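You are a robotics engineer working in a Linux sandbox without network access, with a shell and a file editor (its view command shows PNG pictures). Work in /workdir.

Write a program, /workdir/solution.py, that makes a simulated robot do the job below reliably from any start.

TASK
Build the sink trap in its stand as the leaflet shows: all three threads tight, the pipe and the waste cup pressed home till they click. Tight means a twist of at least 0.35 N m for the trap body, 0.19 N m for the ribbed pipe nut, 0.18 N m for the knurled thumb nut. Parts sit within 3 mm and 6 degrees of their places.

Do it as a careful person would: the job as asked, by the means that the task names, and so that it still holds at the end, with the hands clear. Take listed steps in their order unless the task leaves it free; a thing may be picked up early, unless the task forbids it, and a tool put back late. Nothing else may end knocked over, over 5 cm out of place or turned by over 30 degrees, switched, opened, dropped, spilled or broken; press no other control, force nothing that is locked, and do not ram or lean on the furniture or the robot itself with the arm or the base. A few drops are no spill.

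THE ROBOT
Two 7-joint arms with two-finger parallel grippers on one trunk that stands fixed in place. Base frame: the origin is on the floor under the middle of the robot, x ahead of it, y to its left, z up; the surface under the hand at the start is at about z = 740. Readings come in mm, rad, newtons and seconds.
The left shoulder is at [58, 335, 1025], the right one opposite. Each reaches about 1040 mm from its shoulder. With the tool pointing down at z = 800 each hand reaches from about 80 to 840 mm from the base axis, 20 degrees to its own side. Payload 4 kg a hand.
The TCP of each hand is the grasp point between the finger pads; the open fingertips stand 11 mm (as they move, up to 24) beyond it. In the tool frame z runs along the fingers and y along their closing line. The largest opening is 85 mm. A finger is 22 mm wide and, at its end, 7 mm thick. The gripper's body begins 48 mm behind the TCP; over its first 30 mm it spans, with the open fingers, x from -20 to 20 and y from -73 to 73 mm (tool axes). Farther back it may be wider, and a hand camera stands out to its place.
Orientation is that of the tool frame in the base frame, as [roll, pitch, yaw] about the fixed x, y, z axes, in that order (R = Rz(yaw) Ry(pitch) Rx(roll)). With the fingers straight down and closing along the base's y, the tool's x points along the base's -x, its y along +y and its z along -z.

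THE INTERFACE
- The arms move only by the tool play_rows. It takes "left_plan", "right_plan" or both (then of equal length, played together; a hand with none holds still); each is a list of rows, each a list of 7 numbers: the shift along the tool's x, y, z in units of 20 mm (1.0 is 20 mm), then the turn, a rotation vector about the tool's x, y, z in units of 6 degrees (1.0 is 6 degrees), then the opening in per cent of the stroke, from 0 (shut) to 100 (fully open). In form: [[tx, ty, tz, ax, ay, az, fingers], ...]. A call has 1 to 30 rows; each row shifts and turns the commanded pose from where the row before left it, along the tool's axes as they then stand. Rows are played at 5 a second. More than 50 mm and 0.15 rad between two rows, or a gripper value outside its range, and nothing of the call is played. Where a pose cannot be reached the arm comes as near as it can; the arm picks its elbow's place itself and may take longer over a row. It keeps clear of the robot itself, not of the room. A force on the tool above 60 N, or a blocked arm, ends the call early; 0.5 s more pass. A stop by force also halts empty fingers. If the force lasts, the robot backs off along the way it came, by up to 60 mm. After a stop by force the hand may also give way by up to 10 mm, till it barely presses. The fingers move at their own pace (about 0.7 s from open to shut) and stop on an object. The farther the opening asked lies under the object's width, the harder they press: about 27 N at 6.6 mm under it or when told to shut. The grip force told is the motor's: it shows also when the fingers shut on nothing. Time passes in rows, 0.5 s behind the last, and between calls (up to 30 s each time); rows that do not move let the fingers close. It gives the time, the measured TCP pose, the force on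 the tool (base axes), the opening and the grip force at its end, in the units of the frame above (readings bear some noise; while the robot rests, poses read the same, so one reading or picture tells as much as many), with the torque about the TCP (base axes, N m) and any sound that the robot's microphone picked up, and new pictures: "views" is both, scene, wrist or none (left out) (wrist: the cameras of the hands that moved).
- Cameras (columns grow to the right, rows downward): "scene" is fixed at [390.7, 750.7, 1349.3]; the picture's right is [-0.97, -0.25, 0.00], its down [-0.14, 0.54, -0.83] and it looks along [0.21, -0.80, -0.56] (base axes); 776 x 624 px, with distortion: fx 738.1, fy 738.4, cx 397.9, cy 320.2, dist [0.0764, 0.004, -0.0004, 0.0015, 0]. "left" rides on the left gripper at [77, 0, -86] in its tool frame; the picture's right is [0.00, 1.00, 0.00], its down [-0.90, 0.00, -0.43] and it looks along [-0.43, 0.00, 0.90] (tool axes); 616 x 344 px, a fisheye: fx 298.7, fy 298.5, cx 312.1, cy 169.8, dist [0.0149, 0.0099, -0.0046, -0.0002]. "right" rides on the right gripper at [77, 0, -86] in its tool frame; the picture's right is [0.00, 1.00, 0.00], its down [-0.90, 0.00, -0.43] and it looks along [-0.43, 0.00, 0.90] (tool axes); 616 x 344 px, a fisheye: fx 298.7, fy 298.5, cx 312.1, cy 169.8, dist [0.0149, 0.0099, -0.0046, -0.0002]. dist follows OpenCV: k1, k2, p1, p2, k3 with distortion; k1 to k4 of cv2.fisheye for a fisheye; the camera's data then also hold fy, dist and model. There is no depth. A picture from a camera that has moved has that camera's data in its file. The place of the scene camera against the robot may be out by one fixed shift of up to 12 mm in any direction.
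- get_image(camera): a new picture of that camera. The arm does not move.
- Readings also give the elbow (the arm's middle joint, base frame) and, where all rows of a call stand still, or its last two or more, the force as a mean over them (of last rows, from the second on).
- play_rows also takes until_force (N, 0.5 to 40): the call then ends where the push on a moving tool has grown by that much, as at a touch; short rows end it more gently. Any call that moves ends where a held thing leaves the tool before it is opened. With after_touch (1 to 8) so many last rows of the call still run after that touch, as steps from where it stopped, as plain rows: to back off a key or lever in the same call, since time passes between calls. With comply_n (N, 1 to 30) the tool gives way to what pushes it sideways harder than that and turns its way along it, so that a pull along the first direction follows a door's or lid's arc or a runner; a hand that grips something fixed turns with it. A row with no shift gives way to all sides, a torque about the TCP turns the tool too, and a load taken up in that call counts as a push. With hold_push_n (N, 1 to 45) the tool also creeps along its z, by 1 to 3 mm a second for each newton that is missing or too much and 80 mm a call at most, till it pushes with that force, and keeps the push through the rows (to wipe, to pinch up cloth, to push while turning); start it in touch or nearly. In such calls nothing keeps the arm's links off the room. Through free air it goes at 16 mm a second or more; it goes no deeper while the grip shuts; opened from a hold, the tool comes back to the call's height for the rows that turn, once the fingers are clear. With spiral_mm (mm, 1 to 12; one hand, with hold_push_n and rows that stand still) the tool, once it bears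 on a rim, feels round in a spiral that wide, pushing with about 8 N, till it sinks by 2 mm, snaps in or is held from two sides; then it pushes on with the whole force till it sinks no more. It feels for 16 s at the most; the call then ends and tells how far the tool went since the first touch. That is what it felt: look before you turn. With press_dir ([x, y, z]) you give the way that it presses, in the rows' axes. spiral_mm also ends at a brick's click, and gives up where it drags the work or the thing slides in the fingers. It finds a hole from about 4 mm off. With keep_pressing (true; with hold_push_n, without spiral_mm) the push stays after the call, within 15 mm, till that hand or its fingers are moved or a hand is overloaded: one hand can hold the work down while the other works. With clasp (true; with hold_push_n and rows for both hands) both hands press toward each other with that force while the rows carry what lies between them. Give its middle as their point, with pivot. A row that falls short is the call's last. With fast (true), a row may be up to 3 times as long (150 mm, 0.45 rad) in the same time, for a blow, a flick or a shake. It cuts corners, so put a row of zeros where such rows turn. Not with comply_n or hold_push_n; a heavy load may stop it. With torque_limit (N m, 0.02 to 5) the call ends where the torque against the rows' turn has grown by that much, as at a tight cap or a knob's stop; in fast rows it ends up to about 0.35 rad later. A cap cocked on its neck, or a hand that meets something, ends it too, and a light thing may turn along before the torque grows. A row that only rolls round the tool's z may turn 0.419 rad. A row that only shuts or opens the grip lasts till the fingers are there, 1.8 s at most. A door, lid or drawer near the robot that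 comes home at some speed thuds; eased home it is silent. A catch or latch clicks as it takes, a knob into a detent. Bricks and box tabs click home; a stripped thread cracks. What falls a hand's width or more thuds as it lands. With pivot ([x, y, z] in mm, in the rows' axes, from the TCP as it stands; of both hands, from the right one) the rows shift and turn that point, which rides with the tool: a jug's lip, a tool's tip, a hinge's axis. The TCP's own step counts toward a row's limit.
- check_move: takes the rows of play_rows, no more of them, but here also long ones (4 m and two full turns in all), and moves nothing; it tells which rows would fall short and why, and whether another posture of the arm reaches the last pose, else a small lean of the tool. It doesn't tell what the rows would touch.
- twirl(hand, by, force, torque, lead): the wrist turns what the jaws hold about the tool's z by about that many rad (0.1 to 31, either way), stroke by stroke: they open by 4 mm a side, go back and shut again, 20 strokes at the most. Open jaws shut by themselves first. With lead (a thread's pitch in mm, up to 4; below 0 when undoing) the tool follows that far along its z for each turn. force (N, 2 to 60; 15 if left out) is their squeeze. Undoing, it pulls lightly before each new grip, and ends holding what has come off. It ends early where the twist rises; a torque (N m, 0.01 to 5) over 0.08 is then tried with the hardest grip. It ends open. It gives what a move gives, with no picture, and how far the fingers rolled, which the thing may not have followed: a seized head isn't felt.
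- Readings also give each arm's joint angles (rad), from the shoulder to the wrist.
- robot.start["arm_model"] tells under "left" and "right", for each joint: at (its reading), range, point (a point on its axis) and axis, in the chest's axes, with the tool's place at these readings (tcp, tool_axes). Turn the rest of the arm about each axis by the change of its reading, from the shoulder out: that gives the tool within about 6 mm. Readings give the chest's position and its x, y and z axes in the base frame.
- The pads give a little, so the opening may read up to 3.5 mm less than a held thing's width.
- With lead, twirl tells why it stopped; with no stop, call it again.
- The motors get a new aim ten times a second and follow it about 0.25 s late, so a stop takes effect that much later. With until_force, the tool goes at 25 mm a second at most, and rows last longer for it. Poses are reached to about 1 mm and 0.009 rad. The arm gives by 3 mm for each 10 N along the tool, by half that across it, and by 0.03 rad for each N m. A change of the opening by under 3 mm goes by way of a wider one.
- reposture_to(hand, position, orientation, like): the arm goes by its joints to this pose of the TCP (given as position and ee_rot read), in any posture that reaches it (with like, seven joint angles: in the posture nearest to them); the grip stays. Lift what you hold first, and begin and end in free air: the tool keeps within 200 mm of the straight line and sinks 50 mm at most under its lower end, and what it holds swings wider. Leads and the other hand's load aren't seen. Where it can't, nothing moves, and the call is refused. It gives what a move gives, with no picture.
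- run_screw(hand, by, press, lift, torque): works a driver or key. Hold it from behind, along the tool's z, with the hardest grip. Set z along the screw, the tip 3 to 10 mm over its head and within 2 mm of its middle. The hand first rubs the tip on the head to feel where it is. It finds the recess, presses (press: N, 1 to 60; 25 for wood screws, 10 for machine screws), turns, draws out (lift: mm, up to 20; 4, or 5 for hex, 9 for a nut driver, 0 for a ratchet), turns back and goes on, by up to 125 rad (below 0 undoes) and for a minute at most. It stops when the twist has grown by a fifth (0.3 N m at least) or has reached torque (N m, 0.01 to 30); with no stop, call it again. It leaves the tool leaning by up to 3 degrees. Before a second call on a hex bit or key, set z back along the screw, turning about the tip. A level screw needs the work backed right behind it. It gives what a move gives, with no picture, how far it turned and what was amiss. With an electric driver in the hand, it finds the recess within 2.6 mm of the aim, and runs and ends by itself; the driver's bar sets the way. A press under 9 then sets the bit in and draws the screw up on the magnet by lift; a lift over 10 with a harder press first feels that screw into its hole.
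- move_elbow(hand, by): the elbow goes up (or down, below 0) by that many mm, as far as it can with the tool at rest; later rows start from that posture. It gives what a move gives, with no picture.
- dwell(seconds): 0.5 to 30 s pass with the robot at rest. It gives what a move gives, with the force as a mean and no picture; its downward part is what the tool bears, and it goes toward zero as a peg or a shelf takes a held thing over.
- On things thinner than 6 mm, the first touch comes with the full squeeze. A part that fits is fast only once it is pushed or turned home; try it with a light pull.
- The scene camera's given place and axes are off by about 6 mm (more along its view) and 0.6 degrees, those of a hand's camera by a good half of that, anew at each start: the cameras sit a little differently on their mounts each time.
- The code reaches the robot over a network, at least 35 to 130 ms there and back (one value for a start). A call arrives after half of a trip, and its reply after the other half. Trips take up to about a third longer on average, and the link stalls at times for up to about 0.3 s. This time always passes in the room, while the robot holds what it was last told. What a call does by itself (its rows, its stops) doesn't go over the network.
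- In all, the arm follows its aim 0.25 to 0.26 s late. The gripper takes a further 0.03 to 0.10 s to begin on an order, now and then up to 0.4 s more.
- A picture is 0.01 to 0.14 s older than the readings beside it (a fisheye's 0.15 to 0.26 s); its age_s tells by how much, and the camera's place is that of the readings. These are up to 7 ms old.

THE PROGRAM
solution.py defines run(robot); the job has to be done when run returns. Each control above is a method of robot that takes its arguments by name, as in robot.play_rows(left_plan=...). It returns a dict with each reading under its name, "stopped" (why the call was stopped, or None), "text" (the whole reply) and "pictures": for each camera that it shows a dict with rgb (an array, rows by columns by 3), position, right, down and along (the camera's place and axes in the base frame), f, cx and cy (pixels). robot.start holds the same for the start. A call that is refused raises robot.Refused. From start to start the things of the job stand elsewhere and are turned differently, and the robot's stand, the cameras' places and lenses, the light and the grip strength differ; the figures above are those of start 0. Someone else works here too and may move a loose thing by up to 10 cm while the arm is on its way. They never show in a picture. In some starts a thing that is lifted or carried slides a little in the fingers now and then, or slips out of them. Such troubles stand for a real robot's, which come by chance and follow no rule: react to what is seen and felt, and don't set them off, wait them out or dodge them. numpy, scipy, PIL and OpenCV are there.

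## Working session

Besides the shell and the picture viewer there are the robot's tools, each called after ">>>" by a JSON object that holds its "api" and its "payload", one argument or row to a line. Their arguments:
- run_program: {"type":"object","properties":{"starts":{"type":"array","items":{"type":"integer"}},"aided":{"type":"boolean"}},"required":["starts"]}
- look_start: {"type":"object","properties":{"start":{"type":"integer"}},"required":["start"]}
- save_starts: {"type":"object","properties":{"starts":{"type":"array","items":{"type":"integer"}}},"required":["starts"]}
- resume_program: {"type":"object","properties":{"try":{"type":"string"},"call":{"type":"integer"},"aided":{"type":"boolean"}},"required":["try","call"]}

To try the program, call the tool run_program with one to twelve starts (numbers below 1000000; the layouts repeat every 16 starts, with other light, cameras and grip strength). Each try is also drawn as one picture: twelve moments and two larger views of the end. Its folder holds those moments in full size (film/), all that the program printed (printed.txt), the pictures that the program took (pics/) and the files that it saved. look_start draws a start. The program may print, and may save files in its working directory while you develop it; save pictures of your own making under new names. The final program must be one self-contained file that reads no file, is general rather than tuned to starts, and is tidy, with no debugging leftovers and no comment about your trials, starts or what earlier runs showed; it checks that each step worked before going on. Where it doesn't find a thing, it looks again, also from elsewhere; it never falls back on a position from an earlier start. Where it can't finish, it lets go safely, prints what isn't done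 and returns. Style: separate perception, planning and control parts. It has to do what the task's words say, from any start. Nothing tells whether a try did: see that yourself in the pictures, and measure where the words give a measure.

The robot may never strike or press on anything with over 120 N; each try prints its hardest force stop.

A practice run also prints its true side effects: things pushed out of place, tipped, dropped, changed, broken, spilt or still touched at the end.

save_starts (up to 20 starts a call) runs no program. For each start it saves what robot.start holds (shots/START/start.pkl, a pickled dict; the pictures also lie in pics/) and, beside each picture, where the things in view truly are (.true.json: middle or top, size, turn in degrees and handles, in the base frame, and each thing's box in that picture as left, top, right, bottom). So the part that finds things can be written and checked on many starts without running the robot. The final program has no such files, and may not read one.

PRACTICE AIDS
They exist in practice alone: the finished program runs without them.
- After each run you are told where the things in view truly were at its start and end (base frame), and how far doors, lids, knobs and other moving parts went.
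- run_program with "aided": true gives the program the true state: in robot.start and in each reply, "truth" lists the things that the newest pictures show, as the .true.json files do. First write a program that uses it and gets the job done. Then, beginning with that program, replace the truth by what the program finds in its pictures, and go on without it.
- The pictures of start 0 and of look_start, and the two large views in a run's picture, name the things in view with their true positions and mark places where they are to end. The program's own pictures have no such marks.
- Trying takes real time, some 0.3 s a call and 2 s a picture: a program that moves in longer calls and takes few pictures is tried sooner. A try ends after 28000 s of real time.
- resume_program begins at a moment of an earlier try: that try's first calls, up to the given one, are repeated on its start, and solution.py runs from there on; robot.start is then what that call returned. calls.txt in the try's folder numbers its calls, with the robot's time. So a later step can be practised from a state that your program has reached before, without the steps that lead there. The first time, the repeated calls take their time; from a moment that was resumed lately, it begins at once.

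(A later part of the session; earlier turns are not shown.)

```bash
cd /workdir; cat src/a_head* src/c_geom* src/d_parts*
```

```text
"""Builds the sink trap in its stand.

Parts of this file: the parts' shapes, geometry, perception, planning, control, the job.
Lengths are in mm, angles in degrees and forces in newtons, all in the base frame.
"""
import heapq
import itertools
import re
from contextlib import suppress
from copy import copy
from dataclasses import dataclass, field, replace
from functools import cache, cached_property

import cv2
import numpy as np
from scipy import ndimage
from scipy.optimize import linear_sum_assignment
from scipy.spatial.transform import Rotation

UP = np.array([0.0, 0.0, 1.0])


class Trouble(Exception):
    """A step did not come out as planned."""


# ---------------------------------------------------------------- geometry

def unit(v):
    v = np.asarray(v, float)
    return v / np.maximum(np.linalg.norm(v, axis=-1, keepdims=True), 1e-9)


def turn(rotvec):
    """The rotation matrix of a rotation vector in degrees."""
    return cv2.Rodrigues(np.radians(np.asarray(rotvec, float)))[0]


def heading(angle):
    a = np.radians(angle)
    return np.stack([np.cos(a), np.sin(a), np.zeros_like(a)], -1)


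def bearing(v):
    return float(np.degrees(np.arctan2(v[1], v[0])))


def wrap(angle, period=360.0):
    return (angle + period / 2) % period - period / 2


def signed(*values):
    return sorted({sign * value for value in values for sign in (1, -1)})


def angle_between(a, b):
    return float(np.degrees(np.arccos(np.clip(unit(a) @ unit(b), -1, 1))))


def swing(a, b):
    """The shortest rotation that takes direction a to direction b."""
    normal = np.cross(a, b)
    if np.linalg.norm(normal) < 1e-9:
        normal = np.cross(a, [1.0, 0.3, 0.0])
    return turn(unit(normal) * angle_between(a, b))


FINGERS_DOWN = np.diag([-1.0, 1.0, -1.0])


@dataclass(frozen=True)
class Pose:
    """A hand's pose: fingers down, turned by yaw (not wrapped), then leaned towards `lean`."""
    p: np.ndarray
    yaw: float
    lean: tuple = (0.0, 0.0)

    @cached_property
    def R(self):
        return turn([self.lean[1], -self.lean[0], 0]) @ turn(UP * self.yaw) @ FINGERS_DOWN

    @staticmethod
    def of(p, R, near_yaw):
        lean = unit(R[:2, 2]) * angle_between(R[:, 2], -UP)
        flat = turn([lean[1], -lean[0], 0]).T @ R @ FINGERS_DOWN
        return Pose(np.array(p, float), near_yaw + wrap(bearing(flat[:, 0]) - near_yaw), tuple(lean))

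    def moved(self, shift):
        return replace(self, p=self.p + shift)

    def backed(self, distance):
        return self.moved(-self.R[:, 2] * distance)

    def at_height(self, z):
        return self.moved(UP * (z - self.p[2]))

    def turned(self, angle, about):
        """Turned about the upright through a point."""
        R = turn(UP * angle)
        return Pose(about + R @ (self.p - about), self.yaw + angle, tuple(R[:2, :2] @ self.lean))

    def towards(self, other, share):
        lean = np.add(self.lean, np.subtract(other.lean, self.lean) * share)
        return Pose(self.p + (other.p - self.p) * share, self.yaw + (other.yaw - self.yaw) * share, tuple(lean))


def finger_reach(opening):
    """How far the fingertips stand beyond the TCP: they swing forward as they close."""
    return 57.15 * np.sqrt(1 - ((opening / 2 - 5) / 57.15) ** 2) - 32.5


@dataclass(frozen=True)
class Place:
    """Where a thing is: the middle of its foot and its axes, z being the leaflet's up."""
    p: np.ndarray
    R: np.ndarray = field(default_factory=lambda: np.eye(3))

    @property
    def axis(self):
        return self.R[:, 2]

    @property
    def tilt(self):
        return angle_between(self.axis, UP)

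    @property
    def yaw(self):
        return bearing(self.R[:, 0])

    def at(self, height):
        return self.p + self.axis * height

    def moved(self, shift):
        return Place(self.p + shift, self.R)

    def turned(self, R, about):
        return Place(about + R @ (self.p - about), R @ self.R)


def from_frame(frame, points):
    return np.asarray(points, float) @ frame.R.T + frame.p


def into_frame(frame, points):
    return (np.asarray(points, float) - frame.p) @ frame.R


def carried_by(frame, place):
    return Place(from_frame(frame, place.p), frame.R @ place.R)


def relative_to(frame, place):
    return Place(into_frame(frame, place.p), frame.R.T @ place.R)


class Lathe:
    """A solid of revolution. Its profile, (radius, height), runs up the outside and down the inside."""
    GRAIN, BORDER = 0.25, 12.0

    def __init__(self, profile, frame=None, band=()):
        self.profile = np.array(profile, float)
        self.frame = frame or Place(np.zeros(3))
        self.band = band
        self.high = self.profile.max(0) + self.BORDER
        self.low = np.array([0.0, self.profile[:, 1].min() - self.BORDER])
        solid = np.zeros(np.rint((self.high - self.low) / self.GRAIN).astype(int)[::-1] + 1, np.uint8)
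        cv2.fillPoly(solid, [np.rint((self.profile - self.low) / self.GRAIN * 16).astype(np.int32)], 1, shift=4)
        outside, inside = (ndimage.distance_transform_edt(solid == v) for v in (0, 1))
        self.field = (outside - np.maximum(inside - 1, 0)) * self.GRAIN

    def distance(self, points):
        q = into_frame(self.frame, points)
        flat = np.stack([np.hypot(q[..., 0], q[..., 1]), q[..., 2]], -1)
        near = np.clip(flat, self.low, self.high)
        cell = np.rint((near - self.low) / self.GRAIN).astype(int)
        return self.field[cell[..., 1], cell[..., 0]] + np.linalg.norm(flat - near, axis=-1)

    def edges(self, eye, spacing):
        """The rims and the outline as seen from `eye`: points, steps along them, and the way out of the solid."""
        eye, found = into_frame(self.frame, eye), []
        sides = np.roll(self.profile, -1, 0) - self.profile
        faces = unit(sides)[:, ::-1] * [1, -1]
        for (r, h), below, above in zip(self.profile, np.roll(faces, 1, 0), faces):
            a = np.linspace(0, 360, int(2 * np.pi * r / spacing), endpoint=False)
            sight = np.stack([heading(a) @ eye - r, np.full(len(a), eye[2] - h)], 1)
            outline = (sight @ below) * (sight @ above) < 0
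            out = (heading(a) * (below + above)[0] + UP * (below + above)[1]) * outline[:, None]
            rim = np.stack([heading(a) * r + UP * h, heading(a + 90), out], 1)
            found.append(rim[outline | (below @ above < 0.4)])
        for (r, h), inward in zip(self.band, (UP, -UP)):
            a = np.linspace(0, 360, int(2 * np.pi * r / spacing), endpoint=False)
            found.append(np.stack([heading(a) * r + UP * h, heading(a + 90), np.tile(inward, (len(a), 1))], 1))
        for start, side, (out, up) in zip(self.profile, sides, faces):
            cosine = (out * start[0] + up * (start[1] - eye[2])) / max(out * np.hypot(*eye[:2]), 1e-6)
            if out > 0.1 and abs(cosine) < 0.98:
                count = int(np.linalg.norm(side) / spacing)
                line = np.array([[start + side * (k + 0.5) / count, unit(side), (out, up)] for k in range(count)])
                for a in bearing(eye) + np.degrees(np.arccos(cosine)) * np.array([-1, 1]):
                    found.append(line.reshape(-1, 3, 2) @ np.array([heading(a), UP]))
        points, along, out = np.vstack(found).swapaxes(0, 1)
        return from_frame(self.frame, points), along @ self.frame.R.T * spacing, out @ self.frame.R.T

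    def circle(self, radius, height):
        return from_frame(self.frame, heading(np.arange(0, 360, 15)) * radius + UP * height)

    @cached_property
    def hulls(self):
        """Convex sets of points whose pictures together cover the outline."""
        return [np.vstack([self.circle(*a), self.circle(*b)])
                for a, b in zip(self.profile, self.profile[1:]) if b[1] > a[1]]

    @cached_property
    def bore(self):
        """The two ends of the hole that goes right through, if there is one."""
        top = self.profile[self.profile[:, 1] == self.profile[:, 1].max()][-1]
        return [self.circle(*top), self.circle(*self.profile[-1])] if self.profile[:, 0].min() > 0 else []


class Block:
    """A box between two corners."""
    bore = ()

    def __init__(self, low, high):
        self.middle, self.half = np.add(low, high) / 2, np.abs(np.subtract(high, low)) / 2

    def distance(self, points):
        gap = np.abs(points - self.middle) - self.half
        return np.linalg.norm(np.maximum(gap, 0), axis=-1) + np.minimum(gap.max(-1), 0)

    def edges(self, eye, spacing):
        """The level edges, short of the rounded corners."""
        points, tangents = [], []
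        for k, side, top in itertools.product((0, 1), (-1, 1), (-1, 1)):
            along = np.eye(3)[k]
            steps = np.arange(12 - self.half[k], self.half[k] - 12, 1.5 * spacing)
            points.append(self.middle + self.half * (side * np.eye(3)[1 - k] + top * UP) + np.outer(steps, along))
            tangents.append(np.tile(along, (len(steps), 1)))
        return np.vstack(points), np.vstack(tangents) * spacing, np.vstack(tangents) * 0

    def skin(self, spacing):
        counts = np.ceil(2 * self.half / spacing).astype(int) + 1
        grid = np.stack(np.meshgrid(*(np.linspace(-1, 1, n) for n in counts)), -1).reshape(-1, 3)
        return self.middle + self.half * grid[np.abs(grid).max(1) > 0.999]

    @cached_property
    def hulls(self):
        return [self.skin(40)]


# ---------------------------------------------------------------- the parts and the hand

@dataclass(frozen=True, eq=False)
class Part:
    name: str
    colour: str
    pieces: tuple

    @cached_property
    def height(self):
        return self.skin[:, 2].max()

    @cached_property
    def radius(self):
        return self.pieces[0].profile[:, 0].max()

    def distance(self, place, points):
        local = into_frame(place, points)
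        return np.min([piece.distance(local) for piece in self.pieces], 0)

    @property
    def round(self):
        return self not in (STAND, BODY)

    @property
    def is_seal(self):
        return self.height < 8

    @cached_property
    def skin(self):
        return np.unique(np.vstack([hull for piece in self.pieces for hull in piece.hulls]).round(3), axis=0)

    @cached_property
    def span(self):
        """How far it reaches from its middle."""
        return np.linalg.norm(self.skin - UP * self.height / 2, axis=1).max()

    def middle(self, place):
        return place.at(self.height / 2)

    def flipped(self, place):
        return place.turned(turn(place.R[:, 1] * 180), self.middle(place))

    def lowest(self, place):
        return from_frame(place, self.skin)[:, 2].min()

    def highest(self, place):
        return from_frame(place, self.skin)[:, 2].max()


OUTLET = Place(np.array([0.0, 0.0, 31.0]), turn([0, 90, 0]))
STAND = Part("stand", "brown", (
    Lathe([(41, 20), (41, 42.5), (39.5, 44), (28.5, 44), (27.5, 20)]), Block((-75, -65, 0), (75, 65, 20))))
BOWL = Part("bowl", "white", (
    Lathe([(0, 0), (24, 0), (27, 3), (27, 41), (29.7, 44.7), (29.7, 50), (24, 50), (24, 60.5), (22.5, 62),
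           (20.4, 62), (20.4, 5), (0, 5)]),))
BOWL_SEAL = Part("bowl seal", "black", (
    Lathe([(27, 0), (28.5, 0.5), (28.9, 2), (28.5, 3.5), (26.8, 4), (25.1, 3.5), (24.5, 2), (24.9, 0.6)]),))
BODY = Part("trap body", "white", (
    Lathe([(28.7, 0), (28.7, 49.7), (24, 55.3), (19, 55.3), (19, 68), (16.8, 68), (16.8, 42.3), (25, 42.3), (25, 0)]),
    Lathe([(16, 22), (16, 49.5), (13.5, 49.5), (13.5, 22)], OUTLET)))
PIPE = Part("inlet pipe", "white", (
    Lathe([(15.5, 0), (15.5, 78), (13.8, 78), (13.8, 0)], band=[(15.8, 68), (15.8, 71.2)]),))
PIPE_SEAL = Part("pipe seal", "red", (Lathe([(19.4, 0), (19.4, 5.5), (18.6, 6), (16.7, 6), (17, 0)]),))
PIPE_NUT = Part("pipe nut", "white", (
    Lathe([(24.5, 0), (24.5, 17.8), (23.2, 19.3), (16.3, 19.3), (16.3, 17.5), (20.8, 17.5), (20.8, 0)]),))
CUP = Part("waste cup", "grey", (
    Lathe([(0, 20), (15.7, 20), (15.7, 0), (19.5, 0), (19.5, 21.5), (28.5, 28.2), (28.5, 40.2), (21.7, 40.2),
           (21.7, 43), (19.9, 43), (19.9, 27), (0, 27)]),
    Lathe([(0, 25), (3, 25), (3, 47), (1.5, 48.5), (0, 48.5)])))
GASKET = Part("sink gasket", "blue", (
    Lathe([(28.7, 0), (28.7, 4), (28.2, 4.5), (23.6, 4.5), (23.2, 4), (23.2, 0)]),))
FLANGE = Part("waste flange", "grey", (
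    Lathe([(0, 0), (17, 0), (19.3, 12), (29.6, 12), (29.6, 13.6), (27.7, 15), (18.5, 15), (16.8, 12.5), (16, 1.8),
           (0, 1.8)]),))
THUMB_NUT = Part("thumb nut", "grey", (
    Lathe([(0, 10), (3.2, 10), (3.2, 0), (9.6, 0), (9.6, 3.5), (6.2, 7), (6.2, 14), (14.1, 19.3), (14.1, 28.7),
           (12.5, 31), (0, 31)]),))
DRYING_BOARD = Part("drying board", "green", (Block((-155, -410, 0), (155, 410, 7)),))
PARTS = (STAND, BOWL, BOWL_SEAL, BODY, PIPE, PIPE_SEAL, PIPE_NUT, CUP, GASKET, FLANGE, THUMB_NUT)
LYING = {CUP: 72, FLANGE: 45, THUMB_NUT: 78}


def finger_blocks(opening):
    """The moving parts of a hand, in the tool frame."""
    tip, inner = finger_reach(opening), opening / 2
    return [Block((-half, side * near, tip - back), (half, side * far, tip - front))
            for side in (-1, 1)
            for half, near, far, front, back in [(11, inner, inner + 8, 0, 18), (11, inner, inner + 14, 18, 40),
                                                 (14, inner - 1, inner + 26, 40, 56),
                                                 (20, inner / 2 + 2, inner / 2 + 50, 56, 85)]]


HAND_BLOCKS = [Block((-38, -38, -230), (38, 38, -75)), Block((-52, -15, -118), (-33, 15, -75)),
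               Block((38, -17, -135), (99, 17, -76)), Block((35, -48, -160), (77, 48, -135)),
               Block((-20, -62, -95), (20, 62, -60))]


@dataclass(frozen=True)
class Room:
    """The table with its drying board and the walls, placed by the board's middle; the leaflet; a stand's plate."""
    middle: np.ndarray
    leaflet: Place
    stand: Place = None

    TABLE_Z, BOARD_Z, RIB_Z = 740.0, 747.0, 754.0
    BOARD = np.array([155.0, 410.0])
    TABLE = np.array([[-415.0, -595.0], [385.0, 595.0]])
    RIBS = {BOWL_SEAL: (50, 160), PIPE_SEAL: (90, -150), GASKET: (-5, -270)}
    LEAFLET = Block((0, -212, -200), (305, 212, 0))

    def ground(self, points):
        """The height of what things stand on."""
        flat = points[..., :2] - self.middle
        height = np.where((np.abs(flat) < self.BOARD).all(-1), self.BOARD_Z, self.TABLE_Z)
        for seal, rib in self.RIBS.items():
            height = np.where((np.abs(flat - rib) < (seal.radius + 6, 7.5)).all(-1), self.RIB_Z, height)
        if self.stand:
            plate = STAND.pieces[1]
            over = (np.abs(into_frame(self.stand, points)[..., :2]) < plate.half[:2]).all(-1)
            height = np.where(over, self.stand.p[2] + 2 * plate.half[2], height)
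        return height

    def on_table(self, points, border=0):
        flat = points[..., :2] - self.middle
        return ((flat > self.TABLE[0] + border) & (flat < self.TABLE[1] - border)).all(-1)

    def rest(self, part, R, middle):
        """The part, turned by R, lowered to the ground with its middle over a point."""
        place = Place(np.array([*middle[:2], 0.0]) - R[:, 2] * part.height / 2, R)
        skin = from_frame(place, part.skin)
        return place.moved(UP * (self.ground(skin) - skin[:, 2]).max())

    def unsunk(self, part, place):
        """The part, raised if it has been seen a little under the ground."""
        sunk = self.rest(part, place.R, part.middle(place)).p[2] - place.p[2]
        return place.moved(UP * sunk) if 0 < sunk < 5 else place

    def levelled(self, part, place):
        """The part set flat on the ground, on the end that is lower."""
        level = swing(place.axis, UP if place.tilt < 90 else -UP)
        return self.rest(part, level @ place.R, part.middle(place))

    def on_step(self, part, place):
        return np.ptp(self.ground(from_frame(place, part.skin))) > 0

    def leaning(self, part, place):
        """The part tipped off a step that runs under it, if there is one."""
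        level = self.levelled(part, place)
        if not self.on_step(part, level):
            return None
        tipped = [self.rest(part, turn(heading(way) * tilt) @ level.R, part.middle(level))
                  for way in range(0, 360, 15) for tilt in range(6, 31, 2)]
        return min(tipped, key=lambda other: part.middle(other)[2])

    def settled(self, part, place):
        """Where a part comes to rest that is let go in this place."""
        tilt = 0 if place.tilt < 45 else LYING.get(part, 90)
        axis = turn(heading(bearing(place.axis) + 90) * tilt) @ UP
        return self.rest(part, swing(place.axis, axis) @ place.R, part.middle(place))

    def wall_distance(self, points):
        flat = points[..., :2] - self.middle
        return np.minimum(flat[..., 1] - self.TABLE[0, 1], self.TABLE[1, 0] - flat[..., 0])

    def distance(self, points):
        """How far points are from the leaflet and the walls."""
        return np.minimum(self.wall_distance(points), self.LEAFLET.distance(into_frame(self.leaflet, points)))
```

```bash
cd /workdir; cat src/e_view*
```

```text
# ---------------------------------------------------------------- perception: pictures

class Mount:
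    """How a hand's camera really sits, against its given place: a shift and a turn in its own axes."""

    def __init__(self):
        self.set(np.zeros(6))

    def set(self, error):
        self.error, self.place = error, Place(error[:3], turn(error[3:]))


class View:
    """One picture of a hand's camera."""

    def __init__(self, picture, mount, tool, opening):
        self.rgb = np.asarray(picture["rgb"], np.uint8)
        axes = np.array([picture["right"], picture["down"], picture["along"]], float).T
        self.given = Place(np.array(picture["position"], float), Rotation.from_matrix(axes).as_matrix())
        self.focal = np.array([picture["f"], picture.get("fy", picture["f"])], float)
        self.centre = np.array([picture["cx"], picture["cy"]], float)
        self.dist = np.array(picture["dist"], float)
        self.mount, self.tool, self.opening = mount, tool, opening
        self.size = np.array(self.rgb.shape[1::-1])

    @property
    def camera(self):
        return carried_by(self.given, self.mount.place)

    def bend(self, angle):
        k, square = self.dist, angle * angle
        return angle * (1 + square * (k[0] + square * (k[1] + square * (k[2] + square * k[3]))))

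    def project(self, points):
        q = into_frame(self.camera, points)
        off = np.hypot(q[..., 0], q[..., 1]) + 1e-9
        bent = self.bend(np.minimum(np.arctan2(off, q[..., 2]), 1.45))
        return self.centre + self.focal * q[..., :2] * (bent / off)[..., None]

    def sample(self, image, pixels, smooth=True):
        """The image's values at these pixels, and zero outside it."""
        flat = np.asarray(pixels, np.float32).reshape(-1, 2)
        padded = np.pad(flat, ((0, -len(flat) % 512), (0, 0))).reshape(-1, 512, 2)
        values = cv2.remap(image, padded, None, cv2.INTER_CUBIC if smooth else cv2.INTER_NEAREST)
        return values.reshape(-1, *image.shape[2:])[:len(flat)].reshape(pixels.shape[:-1] + image.shape[2:])

    def on_plane(self, frame):
        """Where the line of sight of every second pixel meets the frame's x-y plane, in that frame."""
        flat = (np.indices(self.size).T[::2, ::2] + 0.5 - self.centre) / self.focal
        table = np.linspace(0, 1.45, 200)
        angle = np.interp(np.linalg.norm(flat, axis=-1, keepdims=True), self.bend(table), table)
        camera = relative_to(frame, self.camera)
        rays = np.dstack([unit(flat) * np.sin(angle), np.cos(angle)]) @ camera.R.T
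        return camera.p + rays * (camera.p[2] / np.maximum(-rays[..., 2:], 1e-3))

    def paint(self, hulls, frame):
        """The pixels covered by convex sets of points given in a frame."""
        mask = np.zeros(self.rgb.shape[:2], np.uint8)
        pixels = np.rint(self.project(from_frame(frame, np.vstack(hulls))) * 8).astype(np.int32)
        for corners in np.split(pixels, np.cumsum([len(hull) for hull in hulls])[:-1]):
            cv2.fillConvexPoly(mask, cv2.convexHull(corners), 1, shift=3)
        return mask

    def outline(self, part, place):
        """The pixels that a part covers."""
        mask = np.zeros(self.rgb.shape[:2], np.uint8)
        for piece in part.pieces:
            solid = self.paint(piece.hulls, place)
            if piece.bore:
                solid[self.paint(piece.bore[:1], place) & self.paint(piece.bore[1:], place) > 0] = 0
            mask |= solid
        return mask

    @cached_property
    def usable(self):
        """1 where neither the hand's own fingers nor the lens's dark corners are in the way."""
        hidden = self.paint([block.skin(15) for block in finger_blocks(self.opening)], self.tool)
        rows, columns = np.indices(hidden.shape)
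        hidden[np.hypot(columns - self.size[0] / 2, rows - self.size[1] / 2) > 0.53 * self.size[0]] = 1
        hidden[[0, -1]] = hidden[:, [0, -1]] = 1
        return 1 - cv2.dilate(hidden, np.ones((5, 5), np.uint8))

    @cached_property
    def tints(self):
        """How red, blue and bright each pixel is; the green board sets the white balance and the exposure."""
        light = np.log(cv2.GaussianBlur(self.rgb.astype(np.float32), (0, 0), 0.7) + 8)
        red, blue, bright = light[..., 0] - light[..., 1], light[..., 2] - light[..., 1], light[..., 1]
        board = (red < -0.24) & (blue < -0.04) & (blue > -0.42) & (bright > 4)
        if board.sum() < 1500:
            return red - 0.02, blue + 0.05, bright - np.median(bright) + 0.2
        return (red - np.clip(np.median(red[board]) + 0.39, -0.1, 0.1),
                blue - np.clip(np.median(blue[board]) + 0.17, -0.15, 0.1), bright - np.median(bright[board]))

    def likeness(self, colour):
        """How much each pixel looks like the colour, from -1 to 1; 0 where it does not tell."""
        red, blue, bright = self.tints
        green, wood = -0.92 * red - 0.4 * blue, 0.55 * red - 0.83 * blue
        lit, tests = 1, {
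            "green": [(green, 0.15, 0.3), (blue, 0.1, 0)],
            "blue": [(blue, 0.05, 0.3)],
            "red": [(red, 0.15, 0.5), (blue + 0.3 * red, -0.25, -0.05)],
            "brown": [(wood, 0.36, 0.52), (red, 0.1, 0.25)],
        }.get(colour)
        if colour == "black":
            groove = cv2.morphologyEx(bright, cv2.MORPH_BLACKHAT, np.ones((19, 19), np.uint8))
            tests = [(bright, -0.3, -0.6), (groove, 0.25, 0.65), (green, 0.42, 0.3)]
        elif tests is None:
            lit = np.clip((bright + 1.2) / 0.5, 0, 1)
            tests = [(green, 0.27, 0.13), (wood, 0.24, 0.12), (blue, 0.25, 0.15), (red, 0.4, 0.3)]
            tests += {"white": [(np.maximum(bright, -0.6), -1, 0.3)],
                      "grey": [(np.minimum(bright, 0.6), 1.2, 0.2)]}.get(colour, [])
        return (np.minimum.reduce([ramp(*test) for test in tests]) * lit * self.usable).astype(np.float32)


def ramp(values, low, high):
    """-1 at `low` and 1 at `high`."""
    return np.clip((values - low) / (high - low), 0, 1) * 2 - 1


# ---------------------------------------------------------------- perception: fitting a shape to edges

STANDS_OUT_BY = {"white": (0, 0, 1), "black": (0, -1, 0), "red": (1, -1, 0), "blue": (0, -1, 1)}


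@dataclass
class Edges:
    """Points on a model's edges, as a view shows them. Where `sided`, the normal points off the part."""
    points: np.ndarray
    pixels: np.ndarray
    normals: np.ndarray
    sided: np.ndarray
    weights: np.ndarray


def in_sight(view, points, things):
    """Which of the points the view shows, with none of these things before them."""
    keep = view.sample(view.usable, view.project(points), smooth=False) > 0
    steps = np.geomspace(0.8, 110, 45)[:, None]
    for thing, where in things:
        sight = points[keep, None] + steps * unit(view.camera.p - points[keep])[:, None]
        keep[keep] = thing.distance(where, sight).min(1, initial=1) > -0.2
    return keep


def visible_edges(view, part, place, others=(), spacing=2.5):
    found = [piece.edges(into_frame(place, view.camera.p), spacing) for piece in part.pieces]
    points, along, out = (np.vstack(column) @ place.R.T for column in zip(*found))
    keep = in_sight(view, points + place.p, [(part, place), *others])
    points = points[keep] + place.p
    pixels = view.project(points)
    along = (view.project(points + along[keep] / 10) - pixels) * 10
    normals = unit(along)[:, ::-1] * [1, -1]
    outward = ((view.project(points + out[keep] / 10) - pixels) * normals).sum(1)
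    return Edges(points, pixels, normals * np.where(outward < 0, -1, 1)[:, None], outward != 0,
                 np.minimum(np.linalg.norm(along, axis=1) / 3, 1))


def edge_peaks(view, edges, colour, reach):
    """Along each normal: the offsets (pixels) at which the picture has edges, and their strength, 0 to 1."""
    offsets = np.arange(-reach - 1.5, reach + 2, 0.5)
    line = edges.pixels[:, None] + offsets[:, None] * edges.normals[:, None]
    aside = edges.normals[:, None, ::-1] * [1.2, -1.2]
    shades = np.sqrt(sum(view.sample(view.rgb, line + k * aside).astype(float) for k in (-1, 0, 1)) / 3 + 25)
    change = shades[:, 2:] - shades[:, :-2]
    slope = np.linalg.norm(change, axis=-1)
    before, here, after = slope[:, :-2], slope[:, 1:-1], slope[:, 2:]
    shift = np.clip((after - before) / np.maximum(4 * here - 2 * before - 2 * after, 1e-6), -0.5, 0.5)
    strength = np.where((here > before) & (here >= after), here ** 2 / (here ** 2 + 0.5 ** 2), 0)
    wrong_way = edges.sided[:, None] & (change[:, 1:-1] @ STANDS_OUT_BY.get(colour, (0, 0, 0)) > 0)
    return offsets[2:-2] + shift / 2, strength * np.where(wrong_way, 0.25, 1) * edges.weights[:, None]


def edge_rates(view, edges, about, axes):
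    """How far each edge point moves along its normal for a shift (mm) and a turn (degrees) about a point."""
    pull = np.stack([((view.project(edges.points + d) - edges.pixels) * edges.normals).sum(1) / 0.05
                     for d in np.eye(3) * 0.05], 1)
    return np.hstack([pull @ axes, np.radians(np.cross(edges.points - about, pull)) @ axes])


def agreement(offsets, strength, expected, width):
    return strength * np.exp(-0.5 * ((offsets - expected[..., None]) / width) ** 2)


def best_guess(offsets, strength, rates, spread, count=2500):
    """The one of many trial moves that puts most of the model's edges on edges of the picture."""
    reach, some = offsets.shape[1] / 4, slice(None, None, 1 + len(rates) // 400)
    table, rates = ndimage.maximum_filter1d(strength[some], 3, axis=1), rates[some]
    table = np.pad(ndimage.gaussian_filter1d(table, 1.5, axis=1), ((0, 0), (1, 1))).astype(np.float32)
    chance, best = np.random.default_rng(0), np.zeros(len(spread))
    for scale in (1.0, 0.4):
        trials = np.vstack([best, best + chance.normal(size=(count, len(spread))) * spread * scale])
        cells = np.clip((trials @ rates.T + reach) * 2 + 1, 0, table.shape[1] - 1).astype(int)
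        best = trials[table[np.arange(len(table)), cells].sum(1).argmax()]
    return best


@dataclass
class Fit:
    """A place, and what share of the model's edges the pictures show there."""
    place: Place
    edges: float


def fit_edges(views, part, place, spread, others=(), axes=np.eye(3), mount=None, search=True, pivot=None):
    """Moves a part's model till its edges lie on those in the pictures.

    `spread` tells how far off the given place may be: mm along, then degrees about, the three `axes`
    through its middle or the `pivot`.
    With `mount`, the error of that camera mount is fitted too. Blur may swell or shrink the outline a little.
    """
    spread = np.array([*spread, *([3, 3, 3, 0.4, 0.4, 0.4] if mount else []), 0.6], float)
    moved, step = np.concatenate([np.zeros(6), mount.error if mount else [], [0]]), np.zeros(len(spread))
    for reach, widths in [(16 if search else 6, (2.0, 1.5)), (6, (1.5, 1.2, 1.0)), (3, (0.9, 0.8, 0.7))]:
        about, found = part.middle(place) if pivot is None else pivot, []
        for view in views:
            edges = visible_edges(view, part, place, others)
            if len(edges.points):
                rates = [edge_rates(view, edges, about, axes), edges.sided]
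                if mount:
                    rates.insert(1, -edge_rates(view, edges, view.camera.p, view.camera.R))
                found.append((*edge_peaks(view, edges, part.colour, reach), np.column_stack(rates), edges.weights))
        if not found:
            return Fit(place, 0.0)
        offsets, strength, rates, length = (np.concatenate(column) for column in zip(*found))
        step = best_guess(offsets, strength, rates, spread) if reach > 6 else np.append(step[:-1] * 0, step[-1])
        for width in np.repeat(widths, 2):
            weights = agreement(offsets, strength, rates @ step, width)
            total = weights.sum(1)
            aim = (weights * offsets).sum(1) / (total + 1e-9)
            weighted = rates.T * np.minimum(total, 1) * 0.3
            step = np.linalg.solve(weighted @ rates + np.diag(spread ** -2), weighted @ aim - moved / spread ** 2)
        place = place.turned(turn(axes @ step[3:6]), about).moved(axes @ step[:3])
        moved[:-1] += step[:-1]
        if mount:
            mount.set(moved[6:-1])
    return Fit(place, agreement(offsets, strength, rates @ step, 0.8).max(1).sum() / length.sum())
```

```bash
cd /workdir; cat src/f_find*
```

```text
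# ---------------------------------------------------------------- perception: finding things on the table

def table_grid(low, high, step, z):
    xs, ys = (np.arange(a, b, step) for a, b in zip(low, high))
    return np.stack(np.broadcast_arrays(xs[:, None], ys, z), -1).astype(float)


def seen_as(views, colour, points):
    """From -1 to 1: whether the views show that colour at these points."""
    votes = sum(view.sample(view.likeness(colour), view.project(points), False) for view in views)
    return np.clip(votes, -1, 1)


def find_room(views):
    """Places the board and the leaflet, and takes the cameras' mounts roughly from the board's edges."""
    grid = table_grid((250, -750), (1050, 750), 2.5, Room.BOARD_Z)
    size = tuple(int(n) for n in Room.BOARD[::-1] * 2 / 2.5)
    cover = cv2.boxFilter(seen_as(views, "green", grid), -1, size, borderType=cv2.BORDER_CONSTANT)
    if cover.max() < 0.3:
        raise Trouble("the drying board is not in sight")
    rough = Place(np.array([*grid[np.unravel_index(cover.argmax(), cover.shape)][:2], Room.TABLE_Z]))
    fits = [fit_edges([view for view in views if view.mount is mount], DRYING_BOARD, rough,
                      (3, 3, 0.5, 0.05, 0.05, 0.1), mount=mount) for mount in {view.mount for view in views}]
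    middle = np.mean([fit.place.p for fit in fits], 0)
    return Room(middle[:2], find_leaflet(views, middle))


def refit_room(views, room):
    board = Place(np.array([*room.middle, Room.TABLE_Z]))
    return replace(room, middle=fit_edges(views, DRYING_BOARD, board, (2, 2, 0.5, 0.05, 0.05, 0.1)).place.p[:2])


def fit_mount(views, room, seal, place, others):
    """Fits a camera's mount to its pictures of a seal. Returns the seal's place, or None if they do not agree."""
    mount, near = views[0].mount, neighbours(seal, place, others)
    before, place = mount.error, room.rest(seal, np.eye(3), place.p)
    for _ in range(2):
        place = fit_edges(views, seal, place, (3, 3, 0.3, 0.3, 0.3, 0.01), near, mount=mount).place
    scores = [fit_edges([view], seal, place, [0.1] * 6, near, search=False).edges for view in views]
    trace("  mount", before, mount.error, place.p, np.array(scores))  #dev
    if sorted(scores)[1] > 0.45:
        return place
    mount.set(before)
    return None


def find_leaflet(views, board):
    """The leaflet's sheet: pale just inside its lower edges, and not so just outside."""
    across, up = np.linspace(-200, 200, 21), np.linspace(10, 70, 7)
    inside = [(6, y, 0) for y in across] + [(x, y, 0) for x in up for y in (-206, 206)]
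    outside = [(-4, y, 7) for y in across] + [(x, y, 0) for x in up for y in (-216, 216)]
    places = [Place(board + (x, y, 0), turn(UP * yaw) @ turn([0, -60, 0]))
              for x in range(170, 205, 5) for y in range(-200, 201, 5) for yaw in range(-6, 7, 2)]
    pale = seen_as(views, "pale", np.array([from_frame(place, inside + outside) for place in places]))
    return places[np.argmax(pale @ np.repeat([1, -1], len(inside)))]


class Evidence:
    """What some views say about where each colour is, leaving out all that is known to be something else."""

    def __init__(self, views, room, known=()):
        self.views, self.room, self.open, self.made = views, room, [], {}
        for view in views:
            sheet = np.abs(view.on_plane(room.leaflet)[..., :2] - room.LEAFLET.middle[:2])
            bare = room.on_table(view.on_plane(Place(UP * room.TABLE_Z)), 8)
            bare &= ~(sheet < room.LEAFLET.half[:2] + 6).all(-1)
            bare = cv2.resize(bare.astype(np.uint8), tuple(view.size), interpolation=cv2.INTER_NEAREST)
            for part, place in known:
                bare &= view.outline(part, place) == 0
            self.open.append(bare)

    def maps(self, colour):
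        if colour not in self.made:
            self.made[colour] = [np.minimum(view.likeness(colour), bare) for view, bare in zip(self.views, self.open)]
        return self.made[colour]

    def heat(self, colour, grid):
        """How well the views agree that something of this colour is just over the ground."""
        ground, layers = self.room.ground(grid), []
        for rise in (3, 12, 24):
            points = np.dstack([grid[..., :2], ground + rise])
            seen = np.array([view.sample(image, view.project(points))
                             for view, image in zip(self.views, self.maps(colour))])
            layers.append(np.where(seen < 0, 2 * seen, seen).sum(0) / (np.abs(seen).sum(0) + 1))
        return cv2.GaussianBlur(np.max(layers, 0), (0, 0), 0.6)

    def match(self, part, turns, spot, radius):
        """For each way the part may be turned: the best place near the spot and the area (mm2) that it explains."""
        shifts = table_grid((-radius,) * 2, (radius + 1,) * 2, 2.0, 0).reshape(-1, 3)
        shifts = shifts[np.linalg.norm(shifts, axis=1) <= radius]
        maps, results = self.maps(part.colour), []
        for R in turns:
            place, total = self.room.rest(part, R, spot), np.zeros(len(shifts))
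            for view, image in zip(self.views, maps):
                middle = part.middle(place)
                pixel = view.project(middle)
                if (pixel < -20).any() or (pixel > view.size + 20).any():
                    continue
                mask = view.outline(part, place)
                x, y, w, h = cv2.boundingRect(mask)
                moves = view.project(middle + shifts) - pixel
                pad = int(np.abs(moves).max()) + 2
                if w and h:
                    window = cv2.warpAffine(image, np.float32([[1, 0, pad - x], [0, 1, pad - y]]),
                                            (w + 2 * pad, h + 2 * pad))
                    sums = cv2.matchTemplate(window, mask[y:y + h, x:x + w].astype(np.float32), cv2.TM_CCORR)
                    total += view.sample(sums, moves + pad) * pixel_size(view, middle) ** 2
            results.append((total.max(), self.room.rest(part, R, spot + shifts[total.argmax()])))
        return sorted(results, key=lambda result: -result[0])

    def cover(self, part, place):
        """The area that the part explains there, and what share of its outline that is."""
        area = whole = 0.0
        for view, image, bare in zip(self.views, self.maps(part.colour), self.open):
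            mask = view.outline(part, place) > 0
            area += image[mask].sum() * pixel_size(view, place.p) ** 2
            whole += (view.usable * bare)[mask].sum() * pixel_size(view, place.p) ** 2
        return area, area / max(whole, 200)


def pixel_size(view, point):
    return np.linalg.norm(point - view.camera.p) / view.focal[0]


def resting_turns(part):
    """The ways in which a part can lie on the table."""
    if part is STAND:
        return [turn(UP * yaw) for yaw in range(0, 180, 12)]
    if part.is_seal:
        return [np.eye(3)]
    rolls = [turn(UP * roll) for roll in (range(0, 360, 30) if part is BODY else [0])]
    turns = [turn([0, tilt, 0]) @ roll for tilt in (0, 180) for roll in rolls]
    tilt = LYING.get(part, 90)
    sides = [turn(UP * roll) for roll in ((75, 180, 285) if part is BODY else [0])]
    return turns + [turn(UP * yaw) @ turn([0, tilt, 0]) @ side for yaw in range(0, 360, 24) for side in sides]


@dataclass
class Sighting:
    place: Place
    area: float
    share: float
    edges: float

    @property
    def sure(self):
        return self.edges > 0.52 and self.share > 0.15 or self.edges > 0.44 and self.share > 0.45

    @property
    def worth(self):
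        return max(self.area, 0) ** 0.25 * self.edges


def fit_resting(views, room, part, place, others):
    """Fits a part closely from a rough place. If it stands and fits poorly, it may be level or lean off a step."""
    tilt = 2 if part is STAND else 7
    spread = (2.5, 2.5, 2.5, tilt, tilt, 0.1 if part.round else 8)
    fit = fit_edges(views, part, place, spread, others)
    if 0.3 < fit.edges < 0.62 and abs(fit.place.axis[2]) > 0.85:
        guesses = room.levelled(part, fit.place), room.leaning(part, fit.place)
        fit = better(fit, [fit_edges(views, part, guess, np.multiply(spread, (1, 1, 0.6, 0.4, 0.4, 1)), others)
                           for guess in guesses if guess], by=0)
    return fit


def settle(evidence, part, place, others=()):
    """The sighting of a part near a rough place, with its two ends told apart."""
    views, room = evidence.views, evidence.room
    fit = fit_resting(views, room, part, place, others)
    flipped = part.flipped(fit.place)
    if (part is PIPE and band_darkness(views, flipped) > band_darkness(views, fit.place)
            or part is THUMB_NUT and fit.place.tilt < 30 and hole_darkness(views, flipped) > 0.6):
        fit = fit_resting(views, room, part, flipped, others)
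    return Sighting(fit.place, *evidence.cover(part, fit.place), fit.edges)


def hole_darkness(views, place):
    """How much darker the thumb nut is where its threaded hole should be than around that."""
    patch, contrasts = from_frame(place, table_grid((-5, -5), (6, 6), 1.0, 0)), []
    for view in views:
        pixels = view.project(patch)
        if pixel_size(view, place.p) < 1 and view.sample(view.usable, pixels, False).all():
            contrasts.append(np.ptp(np.percentile(view.sample(view.tints[2], pixels), (4, 75))))
    return min(contrasts, default=0.0)


def band_darkness(views, place):
    """How much darker the pipe is where its black band should be than to both sides of that."""
    (radius, low), (_, high) = PIPE.pieces[0].band
    out, total = heading(np.arange(0, 360, 10)), 0.0
    points = from_frame(place, out[:, None] * radius + UP * np.linspace(low - 5, high + 5, 17)[:, None])
    for view in views:
        pixels = view.project(points[(unit(view.camera.p - points[:, 8]) * (out @ place.R.T)).sum(1) > 0.35])
        if len(pixels):
            light = view.sample(view.tints[2], pixels)[view.sample(view.usable, pixels, False).all(1)]
            total += (np.minimum(light[:, :4].max(1), light[:, -4:].max(1)) - light[:, 4:-4].min(1)).sum()
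    return total


def best_sighting(evidence, part, matches):
    """The best of the closely fitted matches: an upright one, and two more that differ in how the part lies."""
    tried = [next(place for _, place in matches if place.tilt < 1)]
    for area, place in matches:
        if len(tried) < 3 and area > 0.5 * matches[0][0] and all(
                angle_between(place.axis, other.axis) > 40 for other in tried):
            tried.append(place)
    return max((settle(evidence, part, place) for place in tried), key=lambda sighting: sighting.worth)


def find_alike(evidence, parts, colour, grid):
    """Finds parts of one colour within a grid on the table; those not seen are left out."""
    heat, blobs = evidence.heat(colour, grid) * evidence.room.on_table(grid, 15), []
    while len(blobs) < len(parts) + 3 and heat.max() > (0.25 if colour == "pale" else 0.0):
        spot = grid[np.unravel_index(heat.argmax(), heat.shape)]
        matches = {part: evidence.match(part, resting_turns(part), spot, int(part.span)) for part in parts}
        likeliest = max(parts, key=lambda part: matches[part][0][0])
        area, place = matches[likeliest][0]
        blobs.append({part: best_sighting(evidence, part, rough) for part, rough in matches.items()
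                      if rough[0][0] > max(0.5 * area, 50)})
        skin = (from_frame(place, likeliest.skin) - grid[0, 0])[:, 1::-1] / (grid[1, 0, 0] - grid[0, 0, 0])
        taken = cv2.fillConvexPoly(np.zeros(heat.shape, np.uint8), cv2.convexHull(np.int32(skin)), 1)
        heat[(cv2.dilate(taken, np.ones((7, 7))) > 0) | (np.linalg.norm(grid - spot, axis=-1) < 12)] = -1
    worth = np.array([[blob[part].worth if part in blob else 0 for blob in blobs] for part in parts])
    return {parts[i]: blobs[k][parts[i]]
            for i, k in zip(*linear_sum_assignment(worth, maximize=True)) if worth[i, k] > 0}


def find_parts(views, room, parts, known=()):
    """Finds these parts anywhere on the table, the large ones first so that they explain their pixels."""
    grid, found = table_grid(room.middle + room.TABLE[0], room.middle + room.TABLE[1], 4.0, 0), {}
    for colour in ("pale", "brown", "blue", "red", "black"):
        alike = [part for part in parts if colour == ("pale" if part.colour in ("white", "grey") else part.colour)]
        if alike:
            evidence = Evidence(views, room, [*known, *found.items()])
            seen = find_alike(evidence, alike, colour, grid)
            for part in alike: trace("  found", part.name, seen.get(part))  #dev
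            found.update({part: room.unsunk(part, sighting.place) for part, sighting in seen.items() if sighting.sure})
    return found


def find_again(views, room, part, place, others):
    """The part's exact place if it is still about there, else None. One that stands flat is set on the ground."""
    evidence, near = Evidence(views, room, others), neighbours(part, place, others)
    guesses = [place]
    if part in (PIPE_NUT, THUMB_NUT) and abs(place.axis[2]) > 0.85:
        guesses.append(part.flipped(place))
    if part is BODY and abs(place.axis[2]) < 0.5:
        guesses += [place.turned(turn(place.axis * roll), place.p) for roll in range(30, 360, 30)]
    seen = max((settle(evidence, part, guess, near) for guess in guesses), key=lambda sighting: sighting.edges)
    trace("  again", part.name, seen)  #dev
    if min(seen.edges, fit_edges(views[-1:], part, seen.place, [0.3] * 6, near, search=False).edges) < 0.4:
        return None
    flat = room.levelled(part, seen.place)
    tilt, loss = (4, 0.04) if room.on_step(part, flat) else (10, 0.18)
    if angle_between(flat.axis, seen.place.axis) < tilt and np.linalg.norm(flat.p - seen.place.p) < 3.5:
        fit = fit_edges(views, part, flat, (2, 2, 0.2, 0.2, 0.2, 0.1 if part.round else 2), near, search=False)
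        if fit.edges > seen.edges - loss or part.is_seal:
            return room.unsunk(part, fit.place)
    return room.unsunk(part, seen.place) if part.is_seal else seen.place


def neighbours(part, place, others):
    return [(other, where) for other, where in others
            if np.linalg.norm(other.middle(where) - part.middle(place)) < other.span + part.span + 30]


def find_upright(view, part, place, others, within=3):
    """The exact place of a part that stands upright at a known height, or None if it is not about there."""
    fit = fit_edges([view], part, place, (within, within, 0.3, 0.3, 0.3, 0.1 if part.round else 5), others)
    trace("  upright", part.name, fit.place.p - place.p, "yaw %.1f edges %.2f" % (wrap(fit.place.yaw - place.yaw), fit.edges))  #dev
    return fit.place if fit.edges > 0.36 else None


def find_thumb_nut(views, standing, flange):
    """Two fits of a thumb nut let go over the flange: standing on its stud, and toppled in the basin."""
    others, toppled = [(FLANGE, flange)], []
    for way, (tilt, out) in itertools.product(range(0, 360, 20), [(73, 1), (60, 8), (47, 15)]):
        R = turn(heading(way + 90) * tilt)
        guess = Place(flange.at(22) + heading(way) * out - R[:, 2] * THUMB_NUT.height / 2, R)
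        toppled.append(fit_edges(views, THUMB_NUT, guess, (2.5, 2.5, 1, 6, 6, 0.1), others))
    return (fit_edges(views, THUMB_NUT, standing, (2, 2, 0.3, 0.3, 0.3, 0.1), others),
            max(toppled, key=lambda fit: fit.edges))


def better(fit, rivals, by):
    """The fit, unless a rival is clearly better."""
    rival = max(rivals, key=lambda other: other.edges)
    return rival if rival.edges > fit.edges + by else fit


def ring_points(seal, place):
    radius, height = seal.pieces[0].profile.mean(0)
    return from_frame(place, heading(np.arange(0, 360, 6)) * radius + UP * height)


def shows_ring(view, seal, place, others):
    """From -1 to 1: whether the seal's colour is there, where it would be in sight."""
    points = ring_points(seal, place)
    pixels = view.project(points[in_sight(view, points, others)])
    return view.sample(view.likeness(seal.colour), pixels).mean() if len(pixels) > 5 else 0.0


def catching_places(seal, seat, rim):
    """The ways in which a seal can stick round its tube: nearly level at any height, or cocked over the rim."""
    low = seal.middle(seat)[2]
    for tilt in range(8, 49, 6):
        rise = seal.radius * np.sin(np.radians(tilt))
        lowest = low + rise - 2 if tilt < 10 else max(low + rise - 2, rim - 7)
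        for way, height in itertools.product(np.arange(0, 360, 15), np.arange(lowest, rim + 3, 2.5)):
            R, off = turn(heading(way + 90) * tilt), heading(way) * max(1.5, tilt / 8.5)
            yield Place(np.array([*seat.p[:2], height]) + off - R[:, 2] * seal.height / 2, R)


def find_seal(view, seal, seat, rim, others):
    """Where a seal lies that was let go over a tube: on its seat, caught on the rim or stuck between; else None."""
    def fit_from(guess):
        return fit_edges([view], seal, guess, (1.5, 1.5, 1.5, 3, 3, 0.1), others)

    def is_there(fit):
        return fit.edges > 0.5 and shows_ring(view, seal, fit.place, others) > 0

    guesses = list(catching_places(seal, seat, rim))
    coloured = cv2.GaussianBlur(np.maximum(view.likeness(seal.colour), 0), (0, 0), 2.5)
    cover = view.sample(coloured, view.project([ring_points(seal, guess) for guess in guesses])).mean(1)
    fits = [fit for fit in map(fit_from, [seat, *(guesses[k] for k in np.argsort(-cover)[:7])]) if is_there(fit)]
    trace("  seal", seal.name, *["%.2f t%.0f z%.0f |" % (fit.edges, fit.place.tilt, fit.place.p[2] - seat.p[2]) for fit in fits[:1] + sorted(fits[1:], key=lambda f: -f.edges)[:2]])  #dev
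    return better(fits[0], fits, by=0.04).place if fits else None


def find_in_hand(view, part, hold):
    """Where a held part really is in the tool's frame, or None if it is not seen there."""
    def fit_from(guess):
        spread = (1.0, 0.8, 1.0, 3, 3, 0.1) if part.is_seal else (0.45, 0.4, 1.5, 0.7, 3, 0.1 if part.round else 3)
        return fit_edges([view], part, carried_by(view.tool, guess), spread, axes=view.tool.R,
                         pivot=from_frame(view.tool, pads))

    pads = UP * (finger_reach(view.opening) - (2 if part.is_seal else 8))
    fit = fit_from(hold)
    first = fit.edges  #dev
    if part.is_seal:
        fit = better(fit, [fit_from(hold.turned(turn([sag, tip, 0]), pads))
                           for sag in signed(0, 5) for tip in signed(0, 6)], by=0)
    if fit.edges < 0.62:
        fit = better(fit, [fit_from(guess) for guess in slid(hold, pads)], by=0.1)
    trace("  in hand", part.name, relative_to(view.tool, fit.place).p - hold.p, np.degrees(Rotation.from_matrix(relative_to(view.tool, fit.place).R @ hold.R.T).as_rotvec()), "edges %.2f -> %.2f" % (first, fit.edges))  #dev
    return relative_to(view.tool, fit.place) if fit.edges > 0.36 else None


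def slid(hold, pads):
    """Ways in which a part may have tipped about the pads, or moved along or across them."""
    return [*(hold.turned(turn([0, tip, 0]), pads).moved(UP * drop)
              for drop in (0, -5, 5) for tip in signed(0, 8, 18, 30)),
            *(hold.moved([x, 0, 0]) for x in (-6, -3, 3, 6))]
```

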